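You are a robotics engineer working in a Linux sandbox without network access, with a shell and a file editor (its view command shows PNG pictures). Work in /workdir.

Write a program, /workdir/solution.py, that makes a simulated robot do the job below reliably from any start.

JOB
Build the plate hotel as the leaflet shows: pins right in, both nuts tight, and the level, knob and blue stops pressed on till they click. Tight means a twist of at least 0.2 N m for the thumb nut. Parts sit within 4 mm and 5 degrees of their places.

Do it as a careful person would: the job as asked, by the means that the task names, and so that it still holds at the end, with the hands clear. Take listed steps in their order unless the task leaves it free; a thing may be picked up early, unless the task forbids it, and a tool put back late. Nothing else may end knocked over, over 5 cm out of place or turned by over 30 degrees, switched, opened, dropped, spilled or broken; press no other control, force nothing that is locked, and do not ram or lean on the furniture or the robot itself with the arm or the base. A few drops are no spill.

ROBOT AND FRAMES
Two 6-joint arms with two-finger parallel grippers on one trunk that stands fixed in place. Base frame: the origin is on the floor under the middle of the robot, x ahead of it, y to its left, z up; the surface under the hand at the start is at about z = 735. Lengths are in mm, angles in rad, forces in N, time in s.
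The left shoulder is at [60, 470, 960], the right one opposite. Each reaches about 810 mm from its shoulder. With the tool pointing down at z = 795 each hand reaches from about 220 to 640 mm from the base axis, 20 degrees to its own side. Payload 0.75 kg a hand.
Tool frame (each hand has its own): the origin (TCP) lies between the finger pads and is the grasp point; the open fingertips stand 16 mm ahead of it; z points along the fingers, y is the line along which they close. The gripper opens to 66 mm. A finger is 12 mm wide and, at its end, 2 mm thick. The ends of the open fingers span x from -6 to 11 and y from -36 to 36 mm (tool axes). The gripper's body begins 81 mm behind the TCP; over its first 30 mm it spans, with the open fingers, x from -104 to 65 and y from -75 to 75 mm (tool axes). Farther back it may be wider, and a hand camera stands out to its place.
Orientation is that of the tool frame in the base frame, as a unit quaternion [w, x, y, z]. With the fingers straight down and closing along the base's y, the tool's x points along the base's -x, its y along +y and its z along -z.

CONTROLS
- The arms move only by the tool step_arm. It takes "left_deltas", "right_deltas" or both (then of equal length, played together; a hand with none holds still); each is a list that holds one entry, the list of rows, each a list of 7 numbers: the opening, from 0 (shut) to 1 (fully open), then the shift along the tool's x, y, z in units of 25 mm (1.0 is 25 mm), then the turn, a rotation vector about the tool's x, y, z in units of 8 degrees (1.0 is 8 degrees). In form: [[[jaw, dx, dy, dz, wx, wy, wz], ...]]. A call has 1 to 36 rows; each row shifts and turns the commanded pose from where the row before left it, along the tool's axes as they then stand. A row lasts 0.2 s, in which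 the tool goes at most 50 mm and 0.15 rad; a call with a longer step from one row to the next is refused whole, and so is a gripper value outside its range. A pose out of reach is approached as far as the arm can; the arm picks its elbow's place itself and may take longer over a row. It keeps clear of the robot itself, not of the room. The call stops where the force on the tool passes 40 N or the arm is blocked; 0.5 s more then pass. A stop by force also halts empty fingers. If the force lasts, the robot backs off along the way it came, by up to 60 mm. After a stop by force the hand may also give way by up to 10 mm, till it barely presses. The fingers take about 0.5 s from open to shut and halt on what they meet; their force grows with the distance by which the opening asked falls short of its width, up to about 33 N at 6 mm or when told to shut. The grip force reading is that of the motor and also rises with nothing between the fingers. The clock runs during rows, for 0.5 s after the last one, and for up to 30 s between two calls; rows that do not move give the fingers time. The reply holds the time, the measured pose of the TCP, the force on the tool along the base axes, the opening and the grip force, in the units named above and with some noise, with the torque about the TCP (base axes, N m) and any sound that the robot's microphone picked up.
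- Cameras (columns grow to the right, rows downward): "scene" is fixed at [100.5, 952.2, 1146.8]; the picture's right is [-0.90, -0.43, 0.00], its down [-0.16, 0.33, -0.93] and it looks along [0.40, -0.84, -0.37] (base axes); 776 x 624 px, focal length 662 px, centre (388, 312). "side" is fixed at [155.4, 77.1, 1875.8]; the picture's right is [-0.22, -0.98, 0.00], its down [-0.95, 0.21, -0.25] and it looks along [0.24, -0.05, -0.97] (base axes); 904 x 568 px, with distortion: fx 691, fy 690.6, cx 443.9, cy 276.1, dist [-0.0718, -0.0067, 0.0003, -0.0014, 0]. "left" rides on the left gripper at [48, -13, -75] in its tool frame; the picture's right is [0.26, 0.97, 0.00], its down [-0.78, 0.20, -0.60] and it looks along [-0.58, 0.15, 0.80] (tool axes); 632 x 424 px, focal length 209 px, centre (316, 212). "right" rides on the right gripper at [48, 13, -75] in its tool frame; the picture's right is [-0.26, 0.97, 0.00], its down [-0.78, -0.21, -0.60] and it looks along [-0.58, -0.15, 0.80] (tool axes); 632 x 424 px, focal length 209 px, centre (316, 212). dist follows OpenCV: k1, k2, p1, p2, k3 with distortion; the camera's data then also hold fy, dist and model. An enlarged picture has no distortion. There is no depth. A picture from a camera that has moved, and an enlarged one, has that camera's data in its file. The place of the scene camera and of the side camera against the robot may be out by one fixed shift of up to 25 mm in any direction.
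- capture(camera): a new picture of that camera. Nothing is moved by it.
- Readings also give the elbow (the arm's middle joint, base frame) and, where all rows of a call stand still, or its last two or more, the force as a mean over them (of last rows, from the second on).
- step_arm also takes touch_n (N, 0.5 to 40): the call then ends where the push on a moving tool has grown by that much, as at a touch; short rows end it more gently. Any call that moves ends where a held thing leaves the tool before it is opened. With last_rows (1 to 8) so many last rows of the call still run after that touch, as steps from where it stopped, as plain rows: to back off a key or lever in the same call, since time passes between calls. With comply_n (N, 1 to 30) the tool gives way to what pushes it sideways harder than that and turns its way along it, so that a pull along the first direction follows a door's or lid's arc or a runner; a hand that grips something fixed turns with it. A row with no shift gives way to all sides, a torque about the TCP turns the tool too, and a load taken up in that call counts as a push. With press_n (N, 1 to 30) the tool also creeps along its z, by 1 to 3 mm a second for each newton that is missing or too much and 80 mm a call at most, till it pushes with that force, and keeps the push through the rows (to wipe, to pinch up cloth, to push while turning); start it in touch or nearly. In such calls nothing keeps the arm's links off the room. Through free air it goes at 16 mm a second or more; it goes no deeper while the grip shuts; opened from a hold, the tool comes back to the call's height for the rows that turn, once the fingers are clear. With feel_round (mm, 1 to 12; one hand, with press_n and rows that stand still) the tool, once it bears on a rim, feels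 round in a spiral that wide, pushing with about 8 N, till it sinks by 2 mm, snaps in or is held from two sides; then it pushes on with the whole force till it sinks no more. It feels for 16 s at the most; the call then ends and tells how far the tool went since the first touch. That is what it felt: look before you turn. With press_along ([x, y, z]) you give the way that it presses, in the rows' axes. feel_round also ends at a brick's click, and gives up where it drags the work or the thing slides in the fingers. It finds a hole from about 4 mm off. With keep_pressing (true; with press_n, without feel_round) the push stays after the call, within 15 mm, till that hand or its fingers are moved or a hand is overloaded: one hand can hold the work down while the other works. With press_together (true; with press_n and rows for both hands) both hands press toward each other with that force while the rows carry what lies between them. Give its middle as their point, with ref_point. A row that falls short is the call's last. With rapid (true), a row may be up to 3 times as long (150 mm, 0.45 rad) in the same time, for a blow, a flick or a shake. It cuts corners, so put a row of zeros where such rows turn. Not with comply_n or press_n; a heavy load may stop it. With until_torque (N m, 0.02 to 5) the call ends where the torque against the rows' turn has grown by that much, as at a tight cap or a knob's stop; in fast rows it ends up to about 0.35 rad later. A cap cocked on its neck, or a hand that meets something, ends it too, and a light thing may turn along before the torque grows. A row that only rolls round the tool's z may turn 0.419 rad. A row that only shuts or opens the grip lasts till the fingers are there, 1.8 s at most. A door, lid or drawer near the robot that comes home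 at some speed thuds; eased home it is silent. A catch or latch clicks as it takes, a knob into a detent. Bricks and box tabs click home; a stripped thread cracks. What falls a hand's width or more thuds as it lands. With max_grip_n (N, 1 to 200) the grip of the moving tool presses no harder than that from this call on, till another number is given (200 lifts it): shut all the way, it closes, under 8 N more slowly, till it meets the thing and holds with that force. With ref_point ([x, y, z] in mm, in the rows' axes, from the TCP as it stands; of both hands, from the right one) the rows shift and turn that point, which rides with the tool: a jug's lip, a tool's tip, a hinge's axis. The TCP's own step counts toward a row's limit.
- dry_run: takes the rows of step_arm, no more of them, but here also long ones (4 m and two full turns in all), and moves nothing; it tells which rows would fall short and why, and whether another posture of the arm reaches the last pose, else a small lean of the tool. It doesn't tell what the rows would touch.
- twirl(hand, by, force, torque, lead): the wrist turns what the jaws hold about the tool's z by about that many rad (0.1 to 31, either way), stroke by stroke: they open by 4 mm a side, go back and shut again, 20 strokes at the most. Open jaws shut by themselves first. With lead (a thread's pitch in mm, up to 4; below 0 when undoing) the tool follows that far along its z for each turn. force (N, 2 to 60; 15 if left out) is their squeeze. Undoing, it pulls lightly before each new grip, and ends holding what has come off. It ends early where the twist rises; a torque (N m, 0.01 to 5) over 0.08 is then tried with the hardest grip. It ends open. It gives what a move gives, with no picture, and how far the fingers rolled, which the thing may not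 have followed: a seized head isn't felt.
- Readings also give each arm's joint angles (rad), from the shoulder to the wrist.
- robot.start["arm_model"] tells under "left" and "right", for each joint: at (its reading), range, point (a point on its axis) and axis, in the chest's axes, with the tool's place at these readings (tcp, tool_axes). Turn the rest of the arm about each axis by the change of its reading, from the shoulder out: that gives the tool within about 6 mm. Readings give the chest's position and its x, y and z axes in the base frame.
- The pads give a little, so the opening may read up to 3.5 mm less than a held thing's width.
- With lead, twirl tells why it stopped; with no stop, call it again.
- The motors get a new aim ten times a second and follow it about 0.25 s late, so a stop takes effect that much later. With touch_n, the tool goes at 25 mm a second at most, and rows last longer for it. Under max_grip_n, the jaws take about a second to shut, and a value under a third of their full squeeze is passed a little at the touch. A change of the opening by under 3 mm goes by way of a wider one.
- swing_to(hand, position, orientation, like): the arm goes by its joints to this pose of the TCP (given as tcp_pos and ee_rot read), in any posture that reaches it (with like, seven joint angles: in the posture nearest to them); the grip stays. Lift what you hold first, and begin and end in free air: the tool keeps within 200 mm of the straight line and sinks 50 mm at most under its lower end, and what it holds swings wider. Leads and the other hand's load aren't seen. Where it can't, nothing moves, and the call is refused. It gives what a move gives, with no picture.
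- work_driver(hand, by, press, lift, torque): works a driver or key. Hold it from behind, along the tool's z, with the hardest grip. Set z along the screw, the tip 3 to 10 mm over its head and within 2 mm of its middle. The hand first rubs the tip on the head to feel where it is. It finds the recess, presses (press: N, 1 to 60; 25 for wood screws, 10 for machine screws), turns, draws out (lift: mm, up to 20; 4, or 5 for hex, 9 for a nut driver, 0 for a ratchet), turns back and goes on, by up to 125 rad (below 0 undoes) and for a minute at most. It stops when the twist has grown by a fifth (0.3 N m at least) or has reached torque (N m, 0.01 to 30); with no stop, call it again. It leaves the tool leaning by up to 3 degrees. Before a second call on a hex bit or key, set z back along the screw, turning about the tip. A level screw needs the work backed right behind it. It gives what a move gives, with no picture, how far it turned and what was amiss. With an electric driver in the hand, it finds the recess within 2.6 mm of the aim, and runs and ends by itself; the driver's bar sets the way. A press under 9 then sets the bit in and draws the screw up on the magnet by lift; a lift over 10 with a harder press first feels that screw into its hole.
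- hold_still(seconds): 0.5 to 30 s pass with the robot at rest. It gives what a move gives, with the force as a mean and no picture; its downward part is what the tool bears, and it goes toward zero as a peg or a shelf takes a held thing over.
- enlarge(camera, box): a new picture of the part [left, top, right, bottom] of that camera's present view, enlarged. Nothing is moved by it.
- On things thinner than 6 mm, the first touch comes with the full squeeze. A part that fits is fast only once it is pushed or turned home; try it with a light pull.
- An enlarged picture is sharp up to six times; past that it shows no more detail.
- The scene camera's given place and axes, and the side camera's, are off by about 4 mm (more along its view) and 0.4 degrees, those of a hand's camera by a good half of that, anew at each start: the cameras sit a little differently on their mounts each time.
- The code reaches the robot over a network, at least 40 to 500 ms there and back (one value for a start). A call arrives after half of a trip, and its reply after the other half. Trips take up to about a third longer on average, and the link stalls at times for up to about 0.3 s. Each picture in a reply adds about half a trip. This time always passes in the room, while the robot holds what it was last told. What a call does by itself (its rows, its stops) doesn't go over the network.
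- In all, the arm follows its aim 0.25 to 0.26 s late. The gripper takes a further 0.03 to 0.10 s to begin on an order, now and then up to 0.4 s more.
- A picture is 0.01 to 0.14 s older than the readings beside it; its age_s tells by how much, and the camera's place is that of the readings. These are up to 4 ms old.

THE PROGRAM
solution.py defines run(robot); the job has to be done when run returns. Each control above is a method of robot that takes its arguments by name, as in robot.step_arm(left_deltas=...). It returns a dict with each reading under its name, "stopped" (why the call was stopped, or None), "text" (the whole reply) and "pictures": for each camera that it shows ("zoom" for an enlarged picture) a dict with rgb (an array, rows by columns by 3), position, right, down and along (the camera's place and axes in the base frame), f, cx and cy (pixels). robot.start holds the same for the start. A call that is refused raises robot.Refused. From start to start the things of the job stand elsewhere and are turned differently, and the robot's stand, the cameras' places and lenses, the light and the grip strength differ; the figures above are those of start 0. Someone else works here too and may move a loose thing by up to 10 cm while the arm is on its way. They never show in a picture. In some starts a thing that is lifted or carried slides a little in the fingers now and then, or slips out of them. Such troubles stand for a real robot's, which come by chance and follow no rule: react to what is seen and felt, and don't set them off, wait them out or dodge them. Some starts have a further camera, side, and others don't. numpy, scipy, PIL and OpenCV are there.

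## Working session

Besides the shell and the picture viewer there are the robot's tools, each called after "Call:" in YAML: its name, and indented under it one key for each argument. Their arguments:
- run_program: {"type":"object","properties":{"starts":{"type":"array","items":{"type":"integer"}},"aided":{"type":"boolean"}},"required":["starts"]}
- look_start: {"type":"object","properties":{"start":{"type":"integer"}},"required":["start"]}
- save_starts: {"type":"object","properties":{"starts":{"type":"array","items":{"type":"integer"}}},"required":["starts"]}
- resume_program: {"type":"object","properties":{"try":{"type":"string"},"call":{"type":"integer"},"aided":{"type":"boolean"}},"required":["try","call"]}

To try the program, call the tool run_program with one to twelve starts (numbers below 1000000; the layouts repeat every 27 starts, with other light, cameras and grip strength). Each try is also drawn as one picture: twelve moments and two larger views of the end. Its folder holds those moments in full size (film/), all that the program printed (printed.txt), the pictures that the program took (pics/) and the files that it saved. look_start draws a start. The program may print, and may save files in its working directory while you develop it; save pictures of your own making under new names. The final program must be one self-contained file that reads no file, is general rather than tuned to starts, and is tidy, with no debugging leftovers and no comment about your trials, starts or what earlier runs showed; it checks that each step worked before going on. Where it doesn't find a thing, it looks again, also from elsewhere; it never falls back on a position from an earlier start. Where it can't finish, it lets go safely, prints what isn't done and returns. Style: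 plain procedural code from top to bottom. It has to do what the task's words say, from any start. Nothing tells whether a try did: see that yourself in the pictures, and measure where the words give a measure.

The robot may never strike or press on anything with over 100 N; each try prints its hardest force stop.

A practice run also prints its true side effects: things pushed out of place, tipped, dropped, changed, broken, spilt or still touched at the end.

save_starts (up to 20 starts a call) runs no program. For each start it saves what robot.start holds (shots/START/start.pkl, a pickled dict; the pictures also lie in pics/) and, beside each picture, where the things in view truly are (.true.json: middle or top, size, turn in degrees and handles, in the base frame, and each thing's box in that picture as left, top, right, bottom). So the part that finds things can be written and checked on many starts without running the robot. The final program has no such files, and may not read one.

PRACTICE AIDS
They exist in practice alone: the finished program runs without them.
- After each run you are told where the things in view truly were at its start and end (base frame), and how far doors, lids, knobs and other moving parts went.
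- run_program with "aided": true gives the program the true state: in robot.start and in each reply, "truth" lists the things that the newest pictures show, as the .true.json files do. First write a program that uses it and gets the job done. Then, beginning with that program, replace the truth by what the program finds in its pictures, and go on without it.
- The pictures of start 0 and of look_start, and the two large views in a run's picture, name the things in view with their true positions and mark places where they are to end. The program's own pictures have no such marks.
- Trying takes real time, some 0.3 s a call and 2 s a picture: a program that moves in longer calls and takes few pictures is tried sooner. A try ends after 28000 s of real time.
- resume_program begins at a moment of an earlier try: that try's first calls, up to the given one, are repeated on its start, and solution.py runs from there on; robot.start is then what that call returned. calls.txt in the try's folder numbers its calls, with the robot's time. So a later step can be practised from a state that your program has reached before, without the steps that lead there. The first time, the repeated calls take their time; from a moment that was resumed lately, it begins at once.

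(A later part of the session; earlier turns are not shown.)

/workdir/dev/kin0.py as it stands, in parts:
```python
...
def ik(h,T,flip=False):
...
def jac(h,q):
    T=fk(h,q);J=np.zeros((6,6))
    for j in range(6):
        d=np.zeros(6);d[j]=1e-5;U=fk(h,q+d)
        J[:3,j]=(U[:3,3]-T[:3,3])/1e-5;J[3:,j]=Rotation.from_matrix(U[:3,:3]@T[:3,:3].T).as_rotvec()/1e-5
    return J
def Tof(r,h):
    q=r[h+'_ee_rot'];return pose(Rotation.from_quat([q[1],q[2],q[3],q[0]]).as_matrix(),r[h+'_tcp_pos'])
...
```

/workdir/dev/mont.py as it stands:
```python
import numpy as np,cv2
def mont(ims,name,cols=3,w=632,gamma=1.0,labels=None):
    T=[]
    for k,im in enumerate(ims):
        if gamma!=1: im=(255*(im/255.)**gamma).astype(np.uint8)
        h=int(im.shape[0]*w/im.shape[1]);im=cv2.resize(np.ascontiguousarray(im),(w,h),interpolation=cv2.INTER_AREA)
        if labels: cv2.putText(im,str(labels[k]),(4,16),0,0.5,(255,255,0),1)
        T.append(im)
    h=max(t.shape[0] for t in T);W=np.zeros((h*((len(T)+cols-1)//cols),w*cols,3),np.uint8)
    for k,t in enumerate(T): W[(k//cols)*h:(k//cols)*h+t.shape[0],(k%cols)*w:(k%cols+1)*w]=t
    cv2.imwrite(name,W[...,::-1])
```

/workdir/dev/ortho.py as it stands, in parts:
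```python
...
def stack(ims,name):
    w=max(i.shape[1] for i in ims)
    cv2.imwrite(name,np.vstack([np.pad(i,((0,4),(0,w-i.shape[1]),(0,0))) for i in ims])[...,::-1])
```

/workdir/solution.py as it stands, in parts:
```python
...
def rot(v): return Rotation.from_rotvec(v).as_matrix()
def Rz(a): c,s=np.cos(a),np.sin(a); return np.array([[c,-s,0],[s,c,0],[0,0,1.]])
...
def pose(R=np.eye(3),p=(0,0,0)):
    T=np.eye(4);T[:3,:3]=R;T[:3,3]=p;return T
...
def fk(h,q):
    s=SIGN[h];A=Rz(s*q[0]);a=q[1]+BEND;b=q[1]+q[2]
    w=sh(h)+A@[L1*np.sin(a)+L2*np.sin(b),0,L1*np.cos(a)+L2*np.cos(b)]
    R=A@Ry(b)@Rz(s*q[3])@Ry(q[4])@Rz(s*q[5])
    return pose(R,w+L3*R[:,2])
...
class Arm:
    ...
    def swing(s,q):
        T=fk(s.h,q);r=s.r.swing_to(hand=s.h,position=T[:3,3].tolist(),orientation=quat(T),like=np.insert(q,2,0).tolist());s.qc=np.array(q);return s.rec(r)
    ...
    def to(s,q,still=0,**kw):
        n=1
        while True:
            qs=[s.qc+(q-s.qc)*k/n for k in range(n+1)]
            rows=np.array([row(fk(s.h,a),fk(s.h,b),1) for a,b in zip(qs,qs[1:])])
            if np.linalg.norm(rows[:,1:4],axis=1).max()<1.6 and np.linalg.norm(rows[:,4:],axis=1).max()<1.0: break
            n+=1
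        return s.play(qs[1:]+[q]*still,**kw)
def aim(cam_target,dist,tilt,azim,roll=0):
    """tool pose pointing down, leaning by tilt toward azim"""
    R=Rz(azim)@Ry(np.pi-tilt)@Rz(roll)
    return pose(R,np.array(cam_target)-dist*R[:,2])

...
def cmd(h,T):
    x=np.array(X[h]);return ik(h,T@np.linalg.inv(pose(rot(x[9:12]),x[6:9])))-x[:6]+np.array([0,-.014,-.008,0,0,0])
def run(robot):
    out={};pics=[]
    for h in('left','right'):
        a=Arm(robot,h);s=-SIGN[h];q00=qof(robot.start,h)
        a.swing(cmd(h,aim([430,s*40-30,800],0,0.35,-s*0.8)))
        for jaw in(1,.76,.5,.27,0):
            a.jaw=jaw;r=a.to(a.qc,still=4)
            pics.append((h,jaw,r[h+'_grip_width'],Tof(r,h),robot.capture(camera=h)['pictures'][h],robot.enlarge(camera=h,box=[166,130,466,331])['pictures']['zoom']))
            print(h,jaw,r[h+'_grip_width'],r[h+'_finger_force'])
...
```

Call:
run_program:
  starts: [3]

```text
start 3: the program ran to its end; ended at 127 s after 97 calls; force stops 0; side effects: ph pin1 on the floor; picture: runs/009_start3/film.png
truly, at the start (base frame, mm): hotel foot middle [455.0, -30.0, 762.0], turned -90.0 degrees; slotted upright middle [485.0, 281.0, 747.0], turned 6.0 degrees; locking pin middle [278.0, 101.0, 743.0], turned -68.0 degrees; plate nest middle [334.0, 262.0, 755.0], turned -82.0 degrees; plate nest middle [365.0, 478.0, 755.0], turned 88.0 degrees; slotted upright middle [478.0, -333.0, 747.0], turned 178.0 degrees; locking pin middle [270.0, -159.0, 743.0], turned -100.0 degrees; plate nest middle [324.0, -268.0, 755.0], turned -100.0 degrees; plate nest middle [344.0, -476.0, 755.0], turned -36.0 degrees; tie bar middle [272.0, -45.0, 746.0], turned -109.0 degrees; target post middle [743.0, -216.0, 764.0], turned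 -5.0 degrees; camera target middle [568.0, -467.0, 771.0], turned -13.0 degrees; thumb nut middle [621.0, 176.0, 744.0], turned -64.0 degrees; plate stop middle [574.0, 201.0, 744.0], turned -4.0 degrees; plate stop middle [565.0, 267.0, 744.0], turned -21.0 degrees; thumb nut middle [590.0, -247.0, 744.0], turned 53.0 degrees
truly, at the end (base frame, mm): hotel foot middle [384.0, -45.0, 762.0], turned -109.0 degrees; slotted upright middle [485.0, 281.0, 747.0], turned 6.0 degrees; locking pin middle [278.0, 101.0, 743.0], turned -68.0 degrees; plate nest middle [334.0, 262.0, 755.0], turned -82.0 degrees; plate nest middle [365.0, 478.0, 755.0], turned 88.0 degrees; slotted upright middle [478.0, -334.0, 747.0], turned 179.0 degrees; locking pin middle [263.0, -64.0, 8.0], turned -17.0 degrees; plate nest middle [324.0, -268.0, 755.0], turned -100.0 degrees; plate nest middle [344.0, -476.0, 755.0], turned -36.0 degrees; tie bar middle [266.0, -43.0, 746.0], turned -109.0 degrees; target post middle [743.0, -216.0, 764.0], turned -5.0 degrees; camera target middle [568.0, -467.0, 771.0], turned -13.0 degrees; thumb nut middle [621.0, 176.0, 744.0], turned -64.0 degrees; plate stop middle [574.0, 201.0, 744.0], turned -4.0 degrees; plate stop middle [565.0, 267.0, 744.0], turned -21.0 degrees; thumb nut middle [590.0, -247.0, 744.0], turned 53.0 degrees
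68.6]
creep [422.2, -59.4, 768.6]
531 782 0 [525.7, -84.3, 777.4] [-5.5, -3.1, -0.4] [0.12, -0.7, -0.4] 28.7
531 786 0 [525.6, -84.4, 777.5] [-1.4, -0.4, -3.9] [0.22, -0.58, -0.26] 28.7
531 790 0 [525.5, -84.4, 777.6] [3.0, 4.1, -8.7] [0.31, -0.55, -0.27] 28.7
531 795 0 [524.2, -85.3, 777.8] [5.2, 5.2, -9.7] [0.2, -0.34, -0.2] 28.8
531 800 0 [523.5, -86.2, 778.0] [2.0, 3.4, -11.4] [0.18, -0.54, -0.3] 28.7
531 790 0 [523.4, -86.2, 777.8] [0.3, -0.5, -4.9] [-0.18, 0.03, -0.04] 28.7
525 790 0 [523.2, -86.3, 777.8] [10.2, 6.6, -2.8] [-0.07, 0.09, 0.05] 28.7
520 790 0 [521.6, -87.2, 777.9] [14.0, 8.8, -7.0] [-0.1, -0.07, -0.11] 28.7
510 790 0 [515.5, -92.0, 778.3] [13.8, 9.6, -6.7] [-0.03, -0.27, -0.34] 28.7
500 790 0 [509.5, -96.0, 778.1] [15.8, 7.4, -7.0] [-0.07, -0.16, -0.32] 28.8
480 790 0 [495.8, -103.6, 778.8] [16.1, 5.4, -6.0] [-0.03, -0.14, -0.52] 28.8
460 790 0 [482.0, -110.2, 779.1] [16.0, 3.7, -6.8] [0.01, -0.19, -0.62] 28.8
440 790 0 [466.7, -115.1, 779.5] [15.3, -0.4, -5.3] [-0.2, -0.17, -0.67] 29.2
430 790 0 [458.8, -116.4, 779.7] [17.2, 1.5, -5.3] [-0.06, 0.01, -0.58] 29.6
430 790 -0.1 [457.0, -115.5, 779.9] [15.0, 0.2, -6.2] [-0.05, 0.0, -0.24] 29.0
430 790 -0.2 [454.6, -114.7, 780.4] [14.1, -1.9, -4.6] [-0.07, 0.36, 0.53] 28.8
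430 790 -0.4 [451.1, -111.6, 781.3] [11.3, -3.4, -4.6] [-0.02, 0.23, 0.85] 30.9
430 790 -0.6 [446.9, -107.7, 782.6] [9.9, -6.6, -0.2] [0.06, 0.76, 1.59] 35.7
430 790 -0.8 [442.7, -103.2, 783.4] [8.5, -6.7, 1.2] [-0.08, 0.63, 1.75] 41.8
430 780 -0.8 [442.9, -103.1, 783.2] [-0.3, -15.7, 12.9] [-0.32, 0.83, 1.74] 41.8
['clock: 127.1', 'right_tcp_pos: [132.2, 53.1, 893.4]', 'right_ee_rot: [0.253, -0.429, 0.863, 0.082]', 'right_force: [0.7, -4.4, 0.1]', 'right_moment: [0.0, 0.05, -0.02]', 'right_grip_width: 65.6', 'right_finger_force: 0.1', 'right_joint angles: [1.574, 0.456, 0.0, 1.593, -0.552, 0.78, 0.99]', 'right_elbow: [60.2, -285.2, 1202.5]', "right joints allow a turn about the tool's z of: [1.92, -4.014]", 'chest position: [-0.1, 0.1, 960.1]', 'chest axes: [[1.0, 0.0, 0.0], [0.0, 1.0, 0.0], [0.0, 0.0, 1.0]]'] None dict_keys(['stopped', 'text', 'clock', 'left_tcp_pos', 'left_ee_rot', 'left_force', 'left_moment', 'left_grip_width', 'left_finger_force', 'left_joint angles', 'left_elbow', 'right_tcp_pos', 'right_ee_rot', 'right_force', 'right_moment', 'right_grip_width', 'right_finger_force', 'right_joint angles', 'right_elbow', "right joints allow a turn about the tool's z of", 'chest position', 'chest axes', 'pictures'])
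```

```bash
cd /workdir && cat dev/ortho.py; cat > /tmp/o.py <<'E'
import pickle,json,glob,sys,cv2,numpy as np
sys.path.insert(0,'dev')
from mont import mont
def ortho(s,cams=('side','scene')):
    st=pickle.load(open(f'shots/{s}/start.pkl','rb'));P=st['pictures']
    c=[c for c in cams if c in P][0];p=P[c]
    xs=np.arange(1000,0,-2.);ys=np.arange(750,-750,-2.)
    X,Y=np.meshgrid(xs,ys,indexing='ij');W=np.stack([X,Y,735+0*X],-1)-np.array(p['position'])
    R=np.array([p['right'],p['down'],p['along']]);C=W@R.T;u=C[...,:2]/np.maximum(C[...,2:],1)
    if p.get('dist') is not None:
        k=p['dist'];r2=np.minimum((u**2).sum(-1,keepdims=True),2);u=u*(1+k[0]*r2+k[1]*r2**2)
    uv=(u*p['f']+[p['cx'],p['cy']]).astype(np.float32)
    im=cv2.remap(np.asarray(p['rgb']),uv,None,cv2.INTER_LINEAR)
    for x in range(200,1000,200): cv2.line(im,(0,(1000-x)//2),(750,(1000-x)//2),(255,255,0),1)
    for y in range(-600,700,200): cv2.line(im,((750-y)//2,0),((750-y)//2,500),(255,255,0),1)
    return im,c
if __name__=='__main__':
    S=[int(a) for a in sys.argv[1:]];o=[ortho(s) for s in S]
    mont([a for a,c in o],'v/a.png',cols=3,w=660,labels=[(s,c) for s,(a,c) in zip(S,o)],gamma=0.8)
E
cp /tmp/o.py dev/top.py; python dev/top.py 0 3 11 15 19 20 2 4 5
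```

```text
import numpy as np,cv2
def project(p,X):
    d=X-p['position'];z=d@p['along']
    return np.stack([p['cx']+p['f']*(d@p['right'])/z,p['cy']+p['f']*(d@p['down'])/z],-1)
def ortho(p,O,ex,ey,xr,yr,s=5,grid=10,gamma=1):
    xs=np.arange(xr[0],xr[1],1/s);ys=np.arange(yr[1],yr[0],-1/s)
    X=np.array(O)+xs[None,:,None]*np.array(ex)+ys[:,None,None]*np.array(ey)
    uv=(project(p,X)-0.5).astype(np.float32)
    im=cv2.remap(p['rgb'],uv[...,0],uv[...,1],cv2.INTER_CUBIC)
    if gamma!=1: im=(255*(im/255.)**gamma).astype(np.uint8)
    o=im.copy()
    for x in range(int(np.ceil(xr[0]/grid))*grid,xr[1],grid):
        u=int((x-xr[0])*s);cv2.line(o,(u,0),(u,o.shape[0]),(255,0,0) if x==0 else (0,255,255),1)
    for y in range(int(np.ceil(yr[0]/grid))*grid,yr[1],grid):
        u=int((yr[1]-y)*s);cv2.line(o,(0,u),(o.shape[1],u),(255,0,0) if y==0 else (0,255,255),1)
    im=cv2.addWeighted(im,0.8,o,0.2,0)
    for x in range(int(np.ceil(xr[0]/grid))*grid,xr[1],grid*2): cv2.putText(im,str(x),(int((x-xr[0])*s)+1,10),0,0.35,(255,0,0),1)
    for y in range(int(np.ceil(yr[0]/grid))*grid,yr[1],grid): cv2.putText(im,str(y),(0,int((yr[1]-y)*s)),0,0.35,(255,0,0),1)
    return im
def stack(ims,name):
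    w=max(i.shape[1] for i in ims)
    cv2.imwrite(name,np.vstack([np.pad(i,((0,4),(0,w-i.shape[1]),(0,0))) for i in ims])[...,::-1])
```

View /workdir/v/a.png

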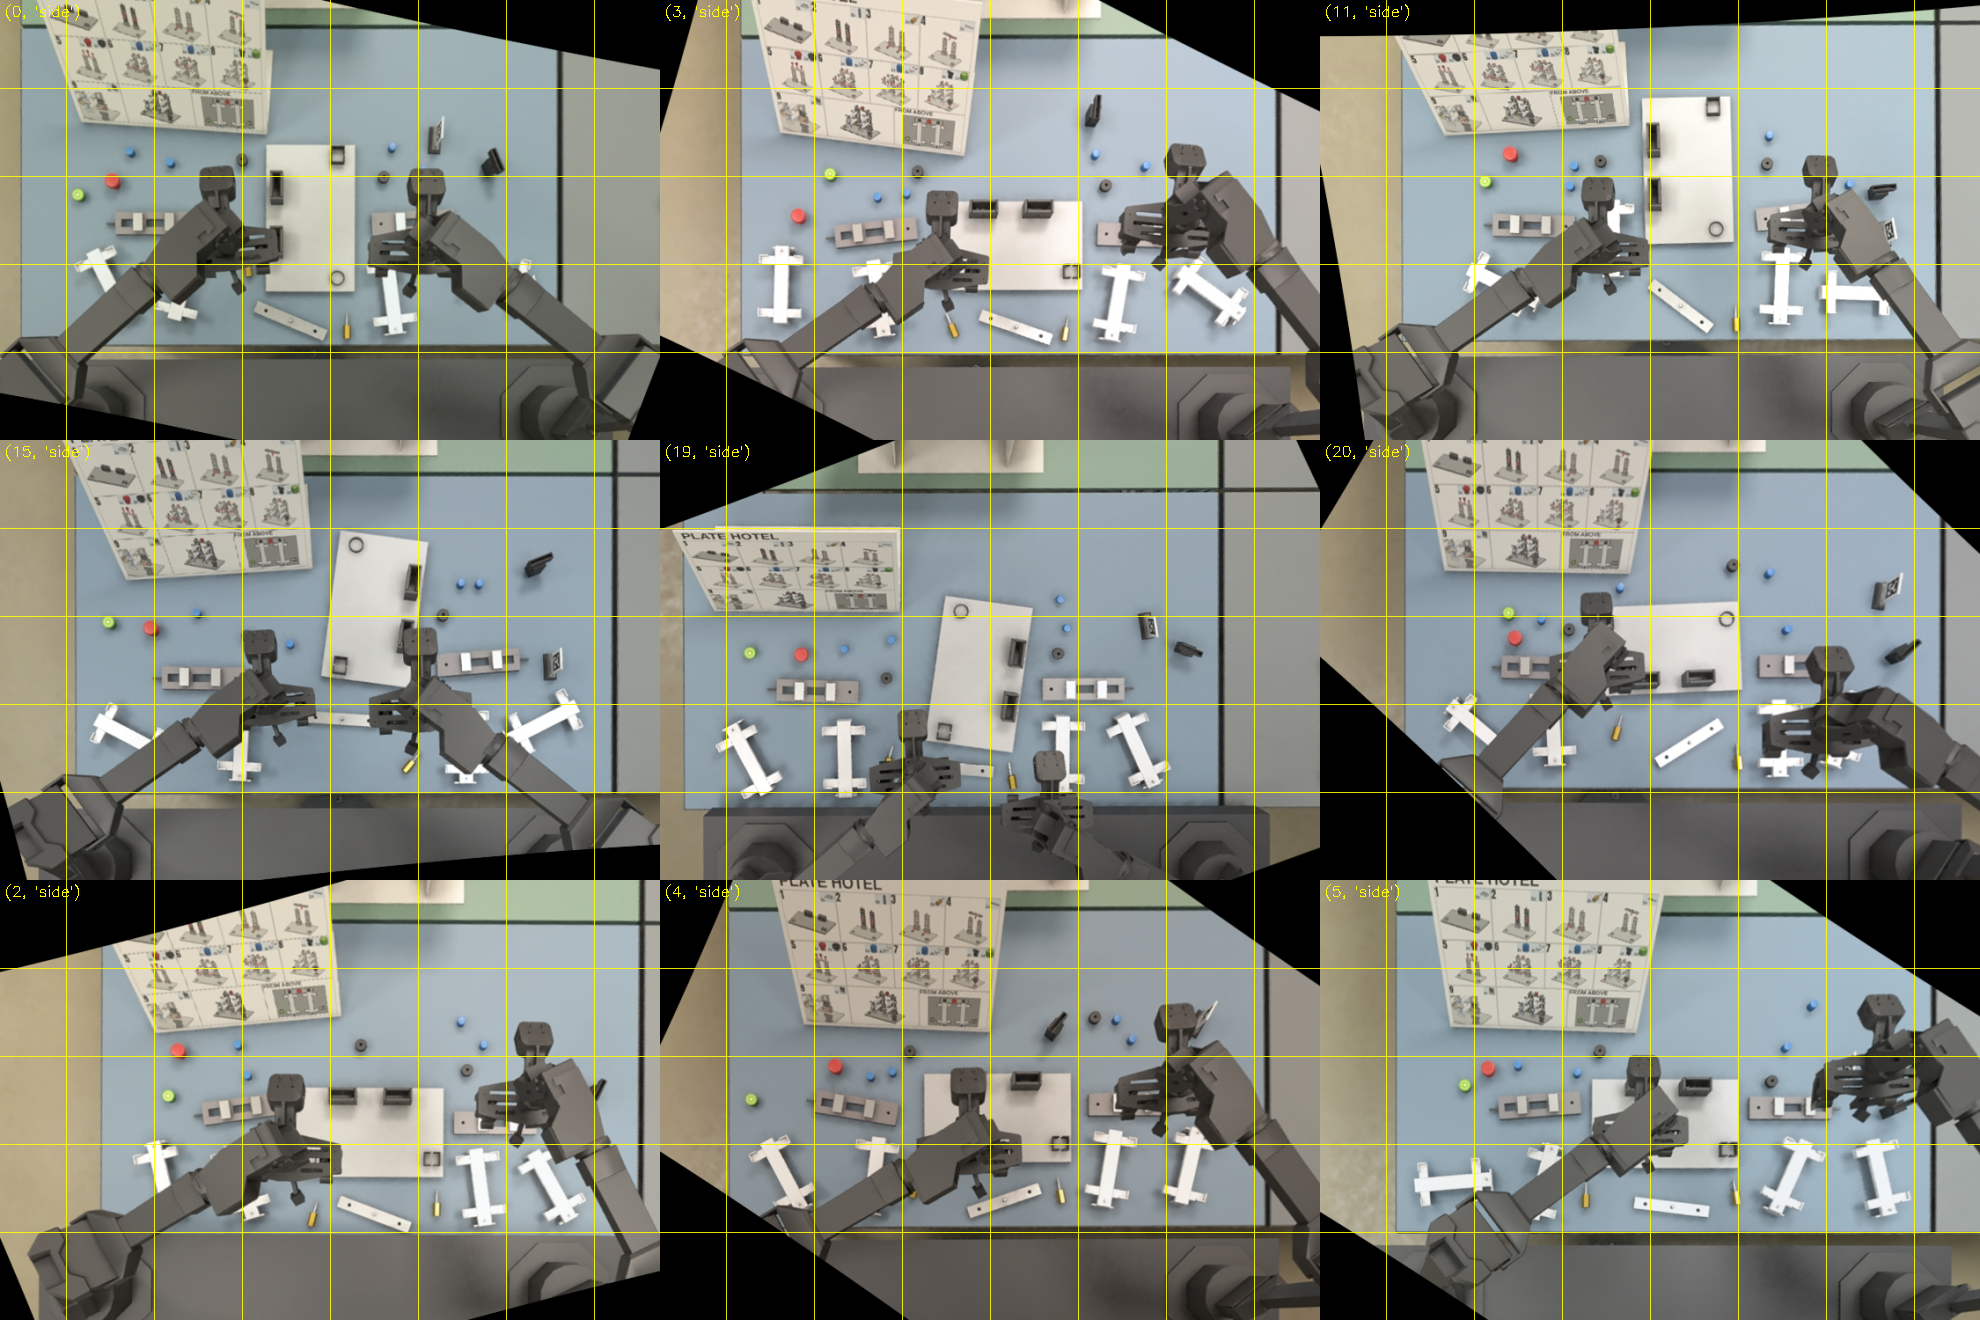

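```bash
cd /workdir && cat > /tmp/k.py <<'E'
import sys,pickle;sys.path.insert(0,'dev')
from kin0 import *
from mont import mont
np.set_printoptions(precision=2,suppress=True,linewidth=200)
out,pics=pickle.load(open('runs/009_start3/log.pkl','rb'))
for h in('left','right'):
    L=[];TAU=[]
    for qc,r in out[h]:
        q=ik(h,Tof(r,h));J=jac(h,q);F=r.get(h+'_mean force',r[h+'_force'])
        tau=J[:3].T@F/1000+J[3:].T@r[h+'_moment'];L.append(qc-q);TAU.append(tau)
    L=np.array(L)[1:];TAU=np.array(TAU)[1:]
    for j in range(6):
        c=np.polyfit(L[:,j],-TAU[:,j],1);print(h,j,'K',c[0].round(1),'bias',round(-c[1]/c[0]*1000,1),'res',np.std(np.polyval(c,L[:,j])+TAU[:,j]).round(3),'range',L[:,j].min()*1000,L[:,j].max()*1000)
mont([p[4]['rgb'] for p in pics if p[1] in(1,.5,0)]+[p[5]['rgb'] for p in pics if p[1] in(1,.5,0)],'v/a.png',cols=3,w=632,gamma=0.55)
E
python /tmp/k.py
```

```text
left 0 K -34.3 bias -3.3 res 0.129 range -2.0338372507928693 -0.47765601823240855
left 1 K 211.1 bias -21.6 res 1.901 range -38.40636450716373 32.41864566727426
left 2 K 291.7 bias -6.1 res 1.081 range -14.51225669252576 5.163750149235646
left 3 K 4.7 bias 2.0 res 0.031 range -5.408341186560459 3.7146945099440254
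left 4 K 118.4 bias -0.2 res 0.581 range -16.99687702437791 14.224137869407238
left 5 K -3.0 bias -0.7 res 0.022 range -4.339522440705262 8.654872004574903
right 0 K 72.3 bias 0.5 res 0.258 range -0.5370269215827506 81.71707088079316
right 1 K 156.6 bias -23.1 res 1.725 range -43.41622867952777 30.60583756929769
right 2 K 186.5 bias -10.9 res 0.89 range -20.909531525667102 10.34739818283592
right 3 K 15.8 bias -9.3 res 0.412 range -8.386936541468119 22.9189753495872
right 4 K 141.0 bias -1.7 res 0.755 range -20.37619316224426 22.162960071886562
right 5 K 7.9 bias 0.5 res 0.052 range -59.52104562886751 186.00181381836333
```

View /workdir/v/a.png

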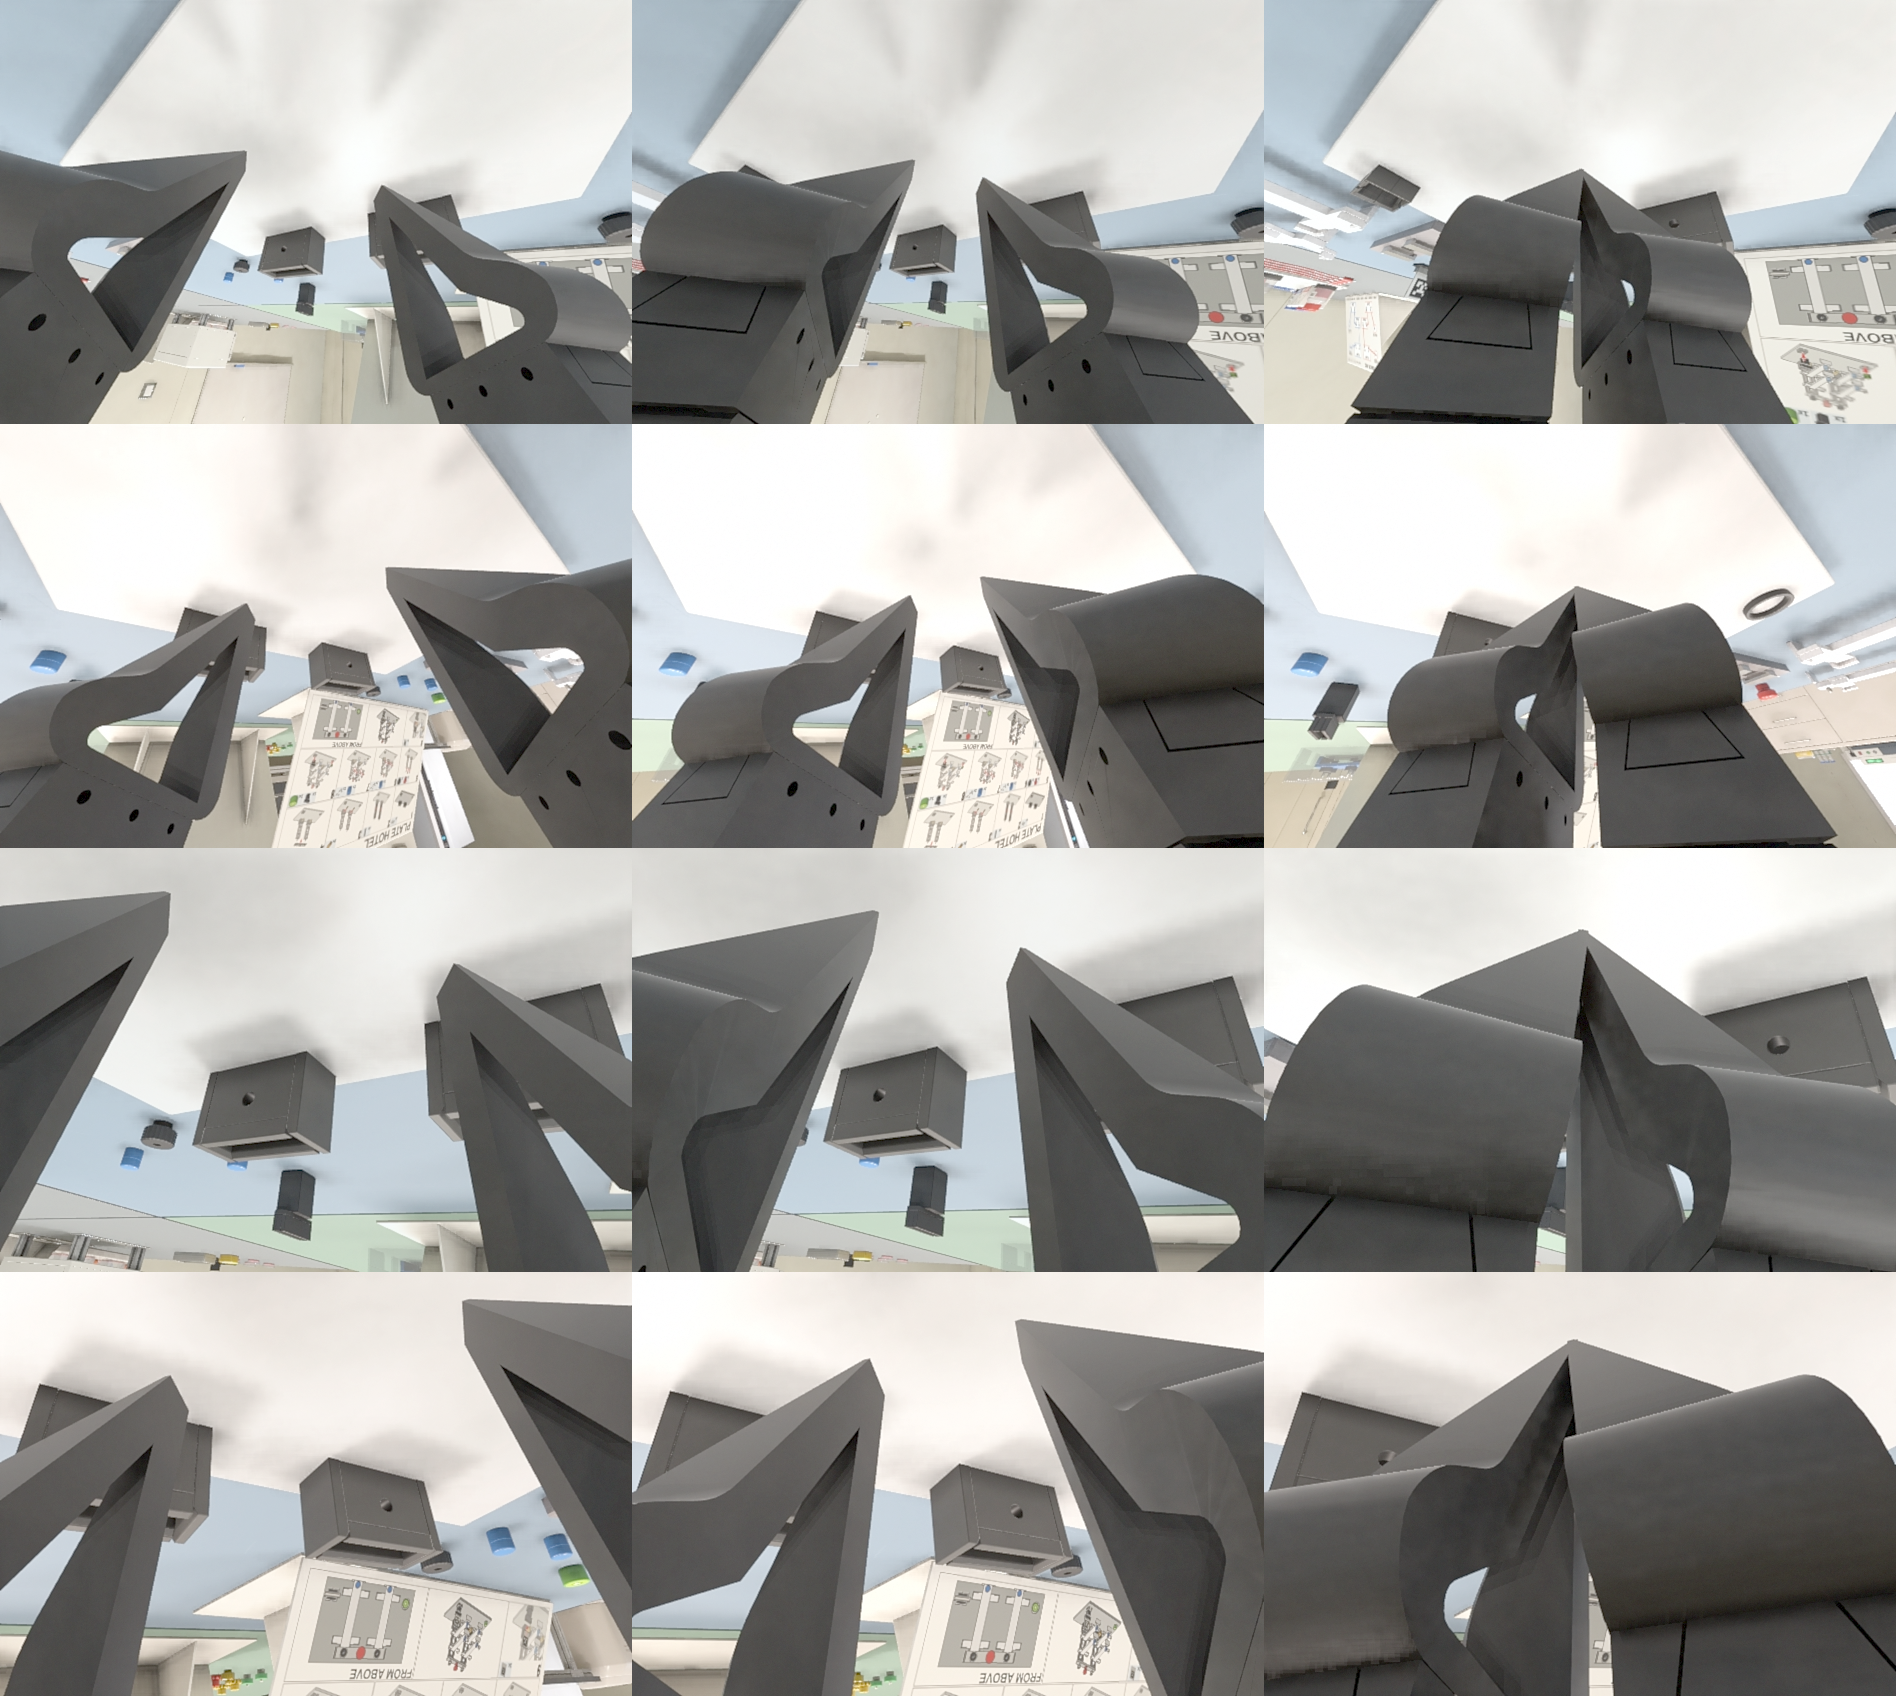

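```bash
cd /workdir && python - <<'E'
s=open('solution.py').read()
s=s[:s.index("def run(robot)")]+'''
MT={'left':np.array([[.256,-.776,-.577,47.5],[.967,.206,.153,-12.7],[0,-.596,.803,-74.7],[0,0,0,1]])}
def run(robot):
    L=Arm(robot,'left');R=Arm(robot,'right');out=[]
    R.swing(cmd('right',aim([400,-250,1000],0,0.3,0.8)))
    # left camera looks level toward -y
    cam=pose(np.array([[1,0,0],[0,0,-1.],[0,1,0]])@Rz(0),[400,200,1000])
    ql=cmd('left',cam@np.linalg.inv(MT['left']));print(ql)
    if ql is None or abs(ql[5])>3 or abs(ql[3])>2.5:
        ql=cmd('left',cam@pose(Rz(np.pi))@np.linalg.inv(MT['left']));print(ql)
    rl=L.swing(ql)
    for yaw in(0,np.pi/2,np.pi/4,np.pi*0.75,-np.pi/2,np.pi):
        q=cmd('right',aim([400,-130,900],0,0.0,yaw))
        if abs(q[5])>3: continue
        r=R.swing(q);r=R.to(R.qc,still=2)
        out.append((Tof(r,'left'),Tof(r,'right'),robot.capture(camera='left')['pictures']['left'],robot.enlarge(camera='left',box=[166,100,466,301])['pictures']['zoom']))
        p=robot.start['pictures']['scene'];d=np.array([400,-130,1000])-p['position'];u=p['cx']+p['f']*d@p['right']/(d@p['along']);v=p['cy']+p['f']*d@p['down']/(d@p['along'])
        out[-1]+=(robot.enlarge(camera='scene',box=[int(u-120),int(max(v-100,0)),int(u+120),int(v+100)])['pictures']['zoom'],)
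    pickle.dump(out,open('log.pkl','wb'))
'''
open('solution.py','w').write(s)
exec(s)
cam=pose(np.array([[1,0,0],[0,0,-1.],[0,1,0]]),[400,200,1000])
for k in(0,np.pi):print(ik('left',cam@pose(Rz(k))@np.linalg.inv(MT['left'])),(cam@pose(Rz(k))@np.linalg.inv(MT['left'])).round(1))
E
```

```text
[ 0.52930599  0.21408849  1.79170169  1.07983557  0.90332302 -1.91360554] [[ 3.000e-01  1.000e+00  0.000e+00  4.001e+02]
 [ 6.000e-01 -2.000e-01 -8.000e-01  1.108e+02]
 [-8.000e-01  2.000e-01 -6.000e-01  9.949e+02]
 [ 0.000e+00  0.000e+00  0.000e+00  1.000e+00]]
[0.52949971 0.72364171 1.89204624 2.32441586 1.88873084 0.2146324 ] [[-3.0000e-01 -1.0000e+00 -0.0000e+00  3.9990e+02]
 [ 6.0000e-01 -2.0000e-01 -8.0000e-01  1.1080e+02]
 [ 8.0000e-01 -2.0000e-01  6.0000e-01  1.0051e+03]
 [ 0.0000e+00  0.0000e+00  0.0000e+00  1.0000e+00]]
```

```bash
cd /workdir && sed -i 's/@Rz(0),\[400,200,1000\])/@Rz(0),[400,170,1080])/; s/box=\[166,100,466,301\]/box=[136,20,496,261]/' solution.py
```

```text
(no output)
```

Call:
run_program:
  starts: [3]

```text
start 3: the program ran to its end; ended at 28 s after 32 calls; force stops 0; side effects: none; picture: runs/010_start3/film.png
truly, at the start (base frame, mm): hotel foot middle [455.0, -30.0, 762.0], turned -90.0 degrees; slotted upright middle [485.0, 281.0, 747.0], turned 6.0 degrees; locking pin middle [278.0, 101.0, 743.0], turned -68.0 degrees; plate nest middle [334.0, 262.0, 755.0], turned -82.0 degrees; plate nest middle [365.0, 478.0, 755.0], turned 88.0 degrees; slotted upright middle [478.0, -333.0, 747.0], turned 178.0 degrees; locking pin middle [270.0, -159.0, 743.0], turned -100.0 degrees; plate nest middle [324.0, -268.0, 755.0], turned -100.0 degrees; plate nest middle [344.0, -476.0, 755.0], turned -36.0 degrees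; tie bar middle [272.0, -45.0, 746.0], turned -109.0 degrees; target post middle [743.0, -216.0, 764.0], turned -5.0 degrees; camera target middle [568.0, -467.0, 771.0], turned -13.0 degrees; thumb nut middle [621.0, 176.0, 744.0], turned -64.0 degrees; plate stop middle [574.0, 201.0, 744.0], turned -4.0 degrees; plate stop middle [565.0, 267.0, 744.0], turned -21.0 degrees; thumb nut middle [590.0, -247.0, 744.0], turned 53.0 degrees
truly, at the end (base frame, mm): hotel foot middle [455.0, -30.0, 762.0], turned -90.0 degrees; slotted upright middle [485.0, 281.0, 747.0], turned 6.0 degrees; locking pin middle [278.0, 101.0, 743.0], turned -68.0 degrees; plate nest middle [334.0, 262.0, 755.0], turned -82.0 degrees; plate nest middle [365.0, 478.0, 755.0], turned 88.0 degrees; slotted upright middle [478.0, -333.0, 747.0], turned 178.0 degrees; locking pin middle [270.0, -159.0, 743.0], turned -100.0 degrees; plate nest middle [324.0, -268.0, 755.0], turned -100.0 degrees; plate nest middle [344.0, -476.0, 755.0], turned -36.0 degrees; tie bar middle [272.0, -45.0, 746.0], turned -109.0 degrees; target post middle [743.0, -216.0, 764.0], turned -5.0 degrees; camera target middle [568.0, -467.0, 771.0], turned -13.0 degrees; thumb nut middle [621.0, 176.0, 744.0], turned -64.0 degrees; plate stop middle [574.0, 201.0, 744.0], turned -4.0 degrees; plate stop middle [565.0, 267.0, 744.0], turned -21.0 degrees; thumb nut middle [590.0, -247.0, 744.0], turned 53.0 degrees
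[ 0.57483318  0.21247678  1.46983455  0.91830216  1.11562252 -1.5530613 ]
```

```bash
cd /workdir && cat > /tmp/g.py <<'E'
import sys,pickle;sys.path.insert(0,'dev')
exec(open('runs/010_start3/solution.py').read())
import ortho as O
from mont import mont
out=pickle.load(open('runs/010_start3/log.pkl','rb'))
def true(h,U):
    x=np.array(X[h]);return fk(h,ik(h,U)+x[:6])@pose(rot(x[9:12]),x[6:9])
ims=[]
for k,(Ul,Ur,p,z,sc) in enumerate(out):
    G=true('right',Ur)
    C=pose(np.array([z['right'],z['down'],z['along']]).T,z['position']);C=true('left',Ul)@np.linalg.inv(Ul)@C
    z=dict(z,position=C[:3,3],right=C[:3,0],down=C[:3,1],along=C[:3,2])
    print(k,(np.linalg.inv(G)@C)[:3,3].round(),(np.linalg.inv(G)@np.r_[sc['position'],1]).round())
    if k in(0,1,4,5):
        ex=G[:3,0] if k in(0,5) else G[:3,1]
        ims.append(O.ortho(z,G[:3,3],ex,-G[:3,2],(-130,130),(-30,240),s=2.5,grid=20,gamma=0.5))
        if k in(0,1): ims.append(O.ortho(sc,G[:3,3],ex,-G[:3,2],(-130,130),(-30,240),s=2.5,grid=20,gamma=0.5))
mont(ims,'v/a.png',cols=3,w=650)
E
python /tmp/g.py
```

```text
0 [  -3.  300. -170.] [ 3.750e+02  1.402e+03 -3.440e+02  1.000e+00]
1 [-298.   -1. -172.] [-1.397e+03  3.840e+02 -3.500e+02  1.000e+00]
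2 [-213.  211. -174.] [-7.200e+02  1.259e+03 -3.560e+02  1.000e+00]
3 [-210. -213. -173.] [-1.258e+03 -7.210e+02 -3.510e+02  1.000e+00]
4 [ 301.    1. -173.] [ 1.401e+03 -3.780e+02 -3.510e+02  1.000e+00]
5 [   2. -299. -177.] [-3.780e+02 -1.398e+03 -3.570e+02  1.000e+00]
```

View /workdir/v/a.png

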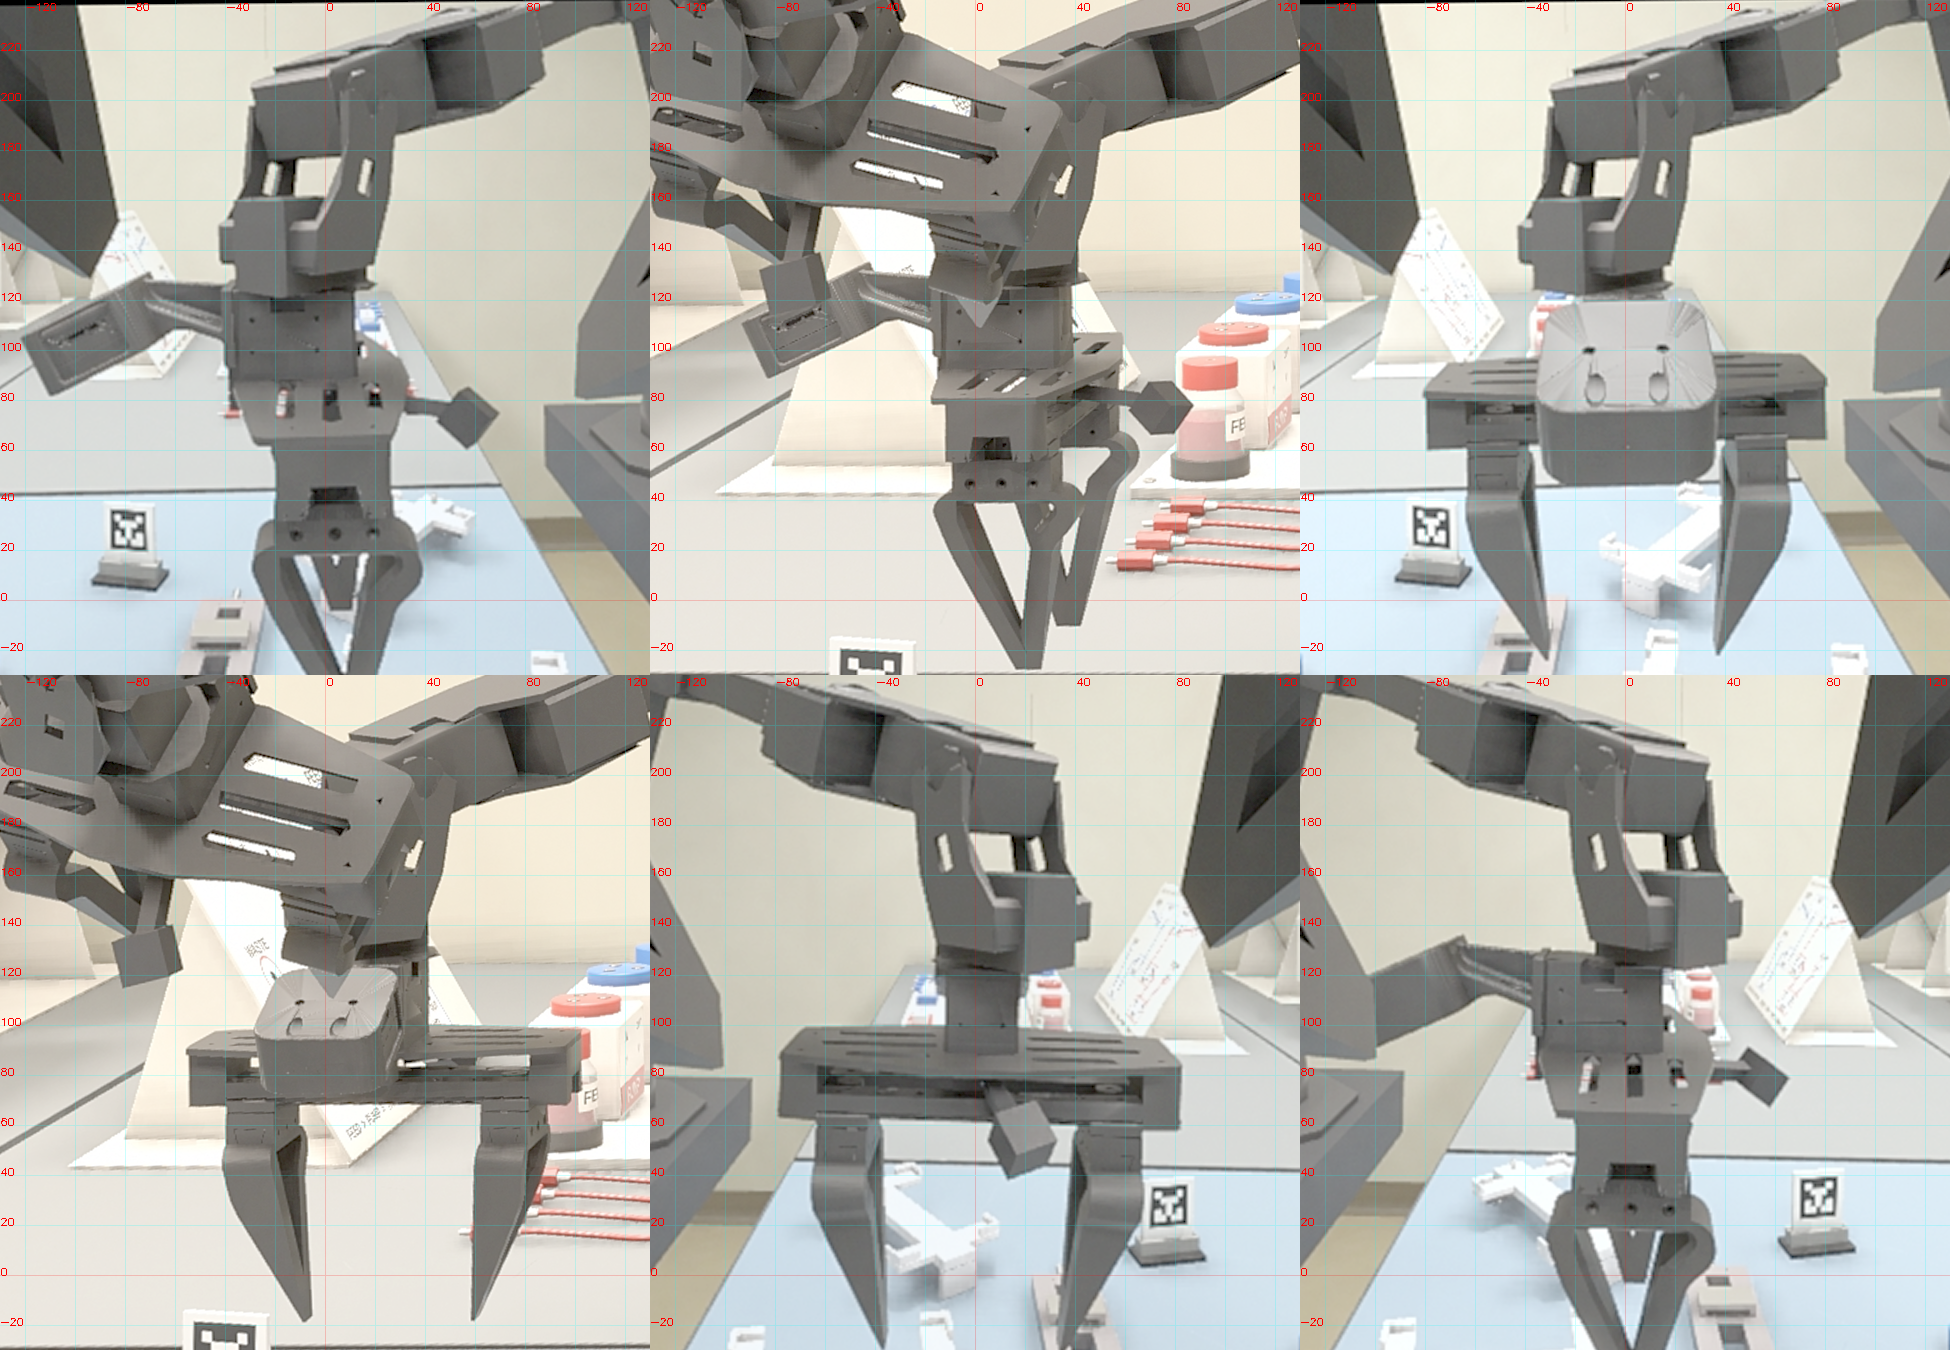

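```bash
cd /workdir && cat > /tmp/g.py <<'E'
import sys,pickle;sys.path.insert(0,'dev')
from kin0 import *
import ortho as O
from mont import mont
out,pics=pickle.load(open('runs/009_start3/log.pkl','rb'));ims=[]
for h,jaw,w,U,p,z in pics:
    if jaw in(1,):
        for s in(1,-1):
            ims.append(O.ortho(p,U[:3,3]+s*w/2*U[:3,1],U[:3,0],-U[:3,2],(-40,40),(-25,70),s=6,grid=10,gamma=0.45))
o=pickle.load(open('runs/010_start3/log.pkl','rb'))
for k in(0,1,4,5): ims.append(o[k][3]['rgb'][200:424,200:430])
mont(ims,'v/a.png',cols=4,w=480)
E
python /tmp/g.py
```

```text
(no output)
```

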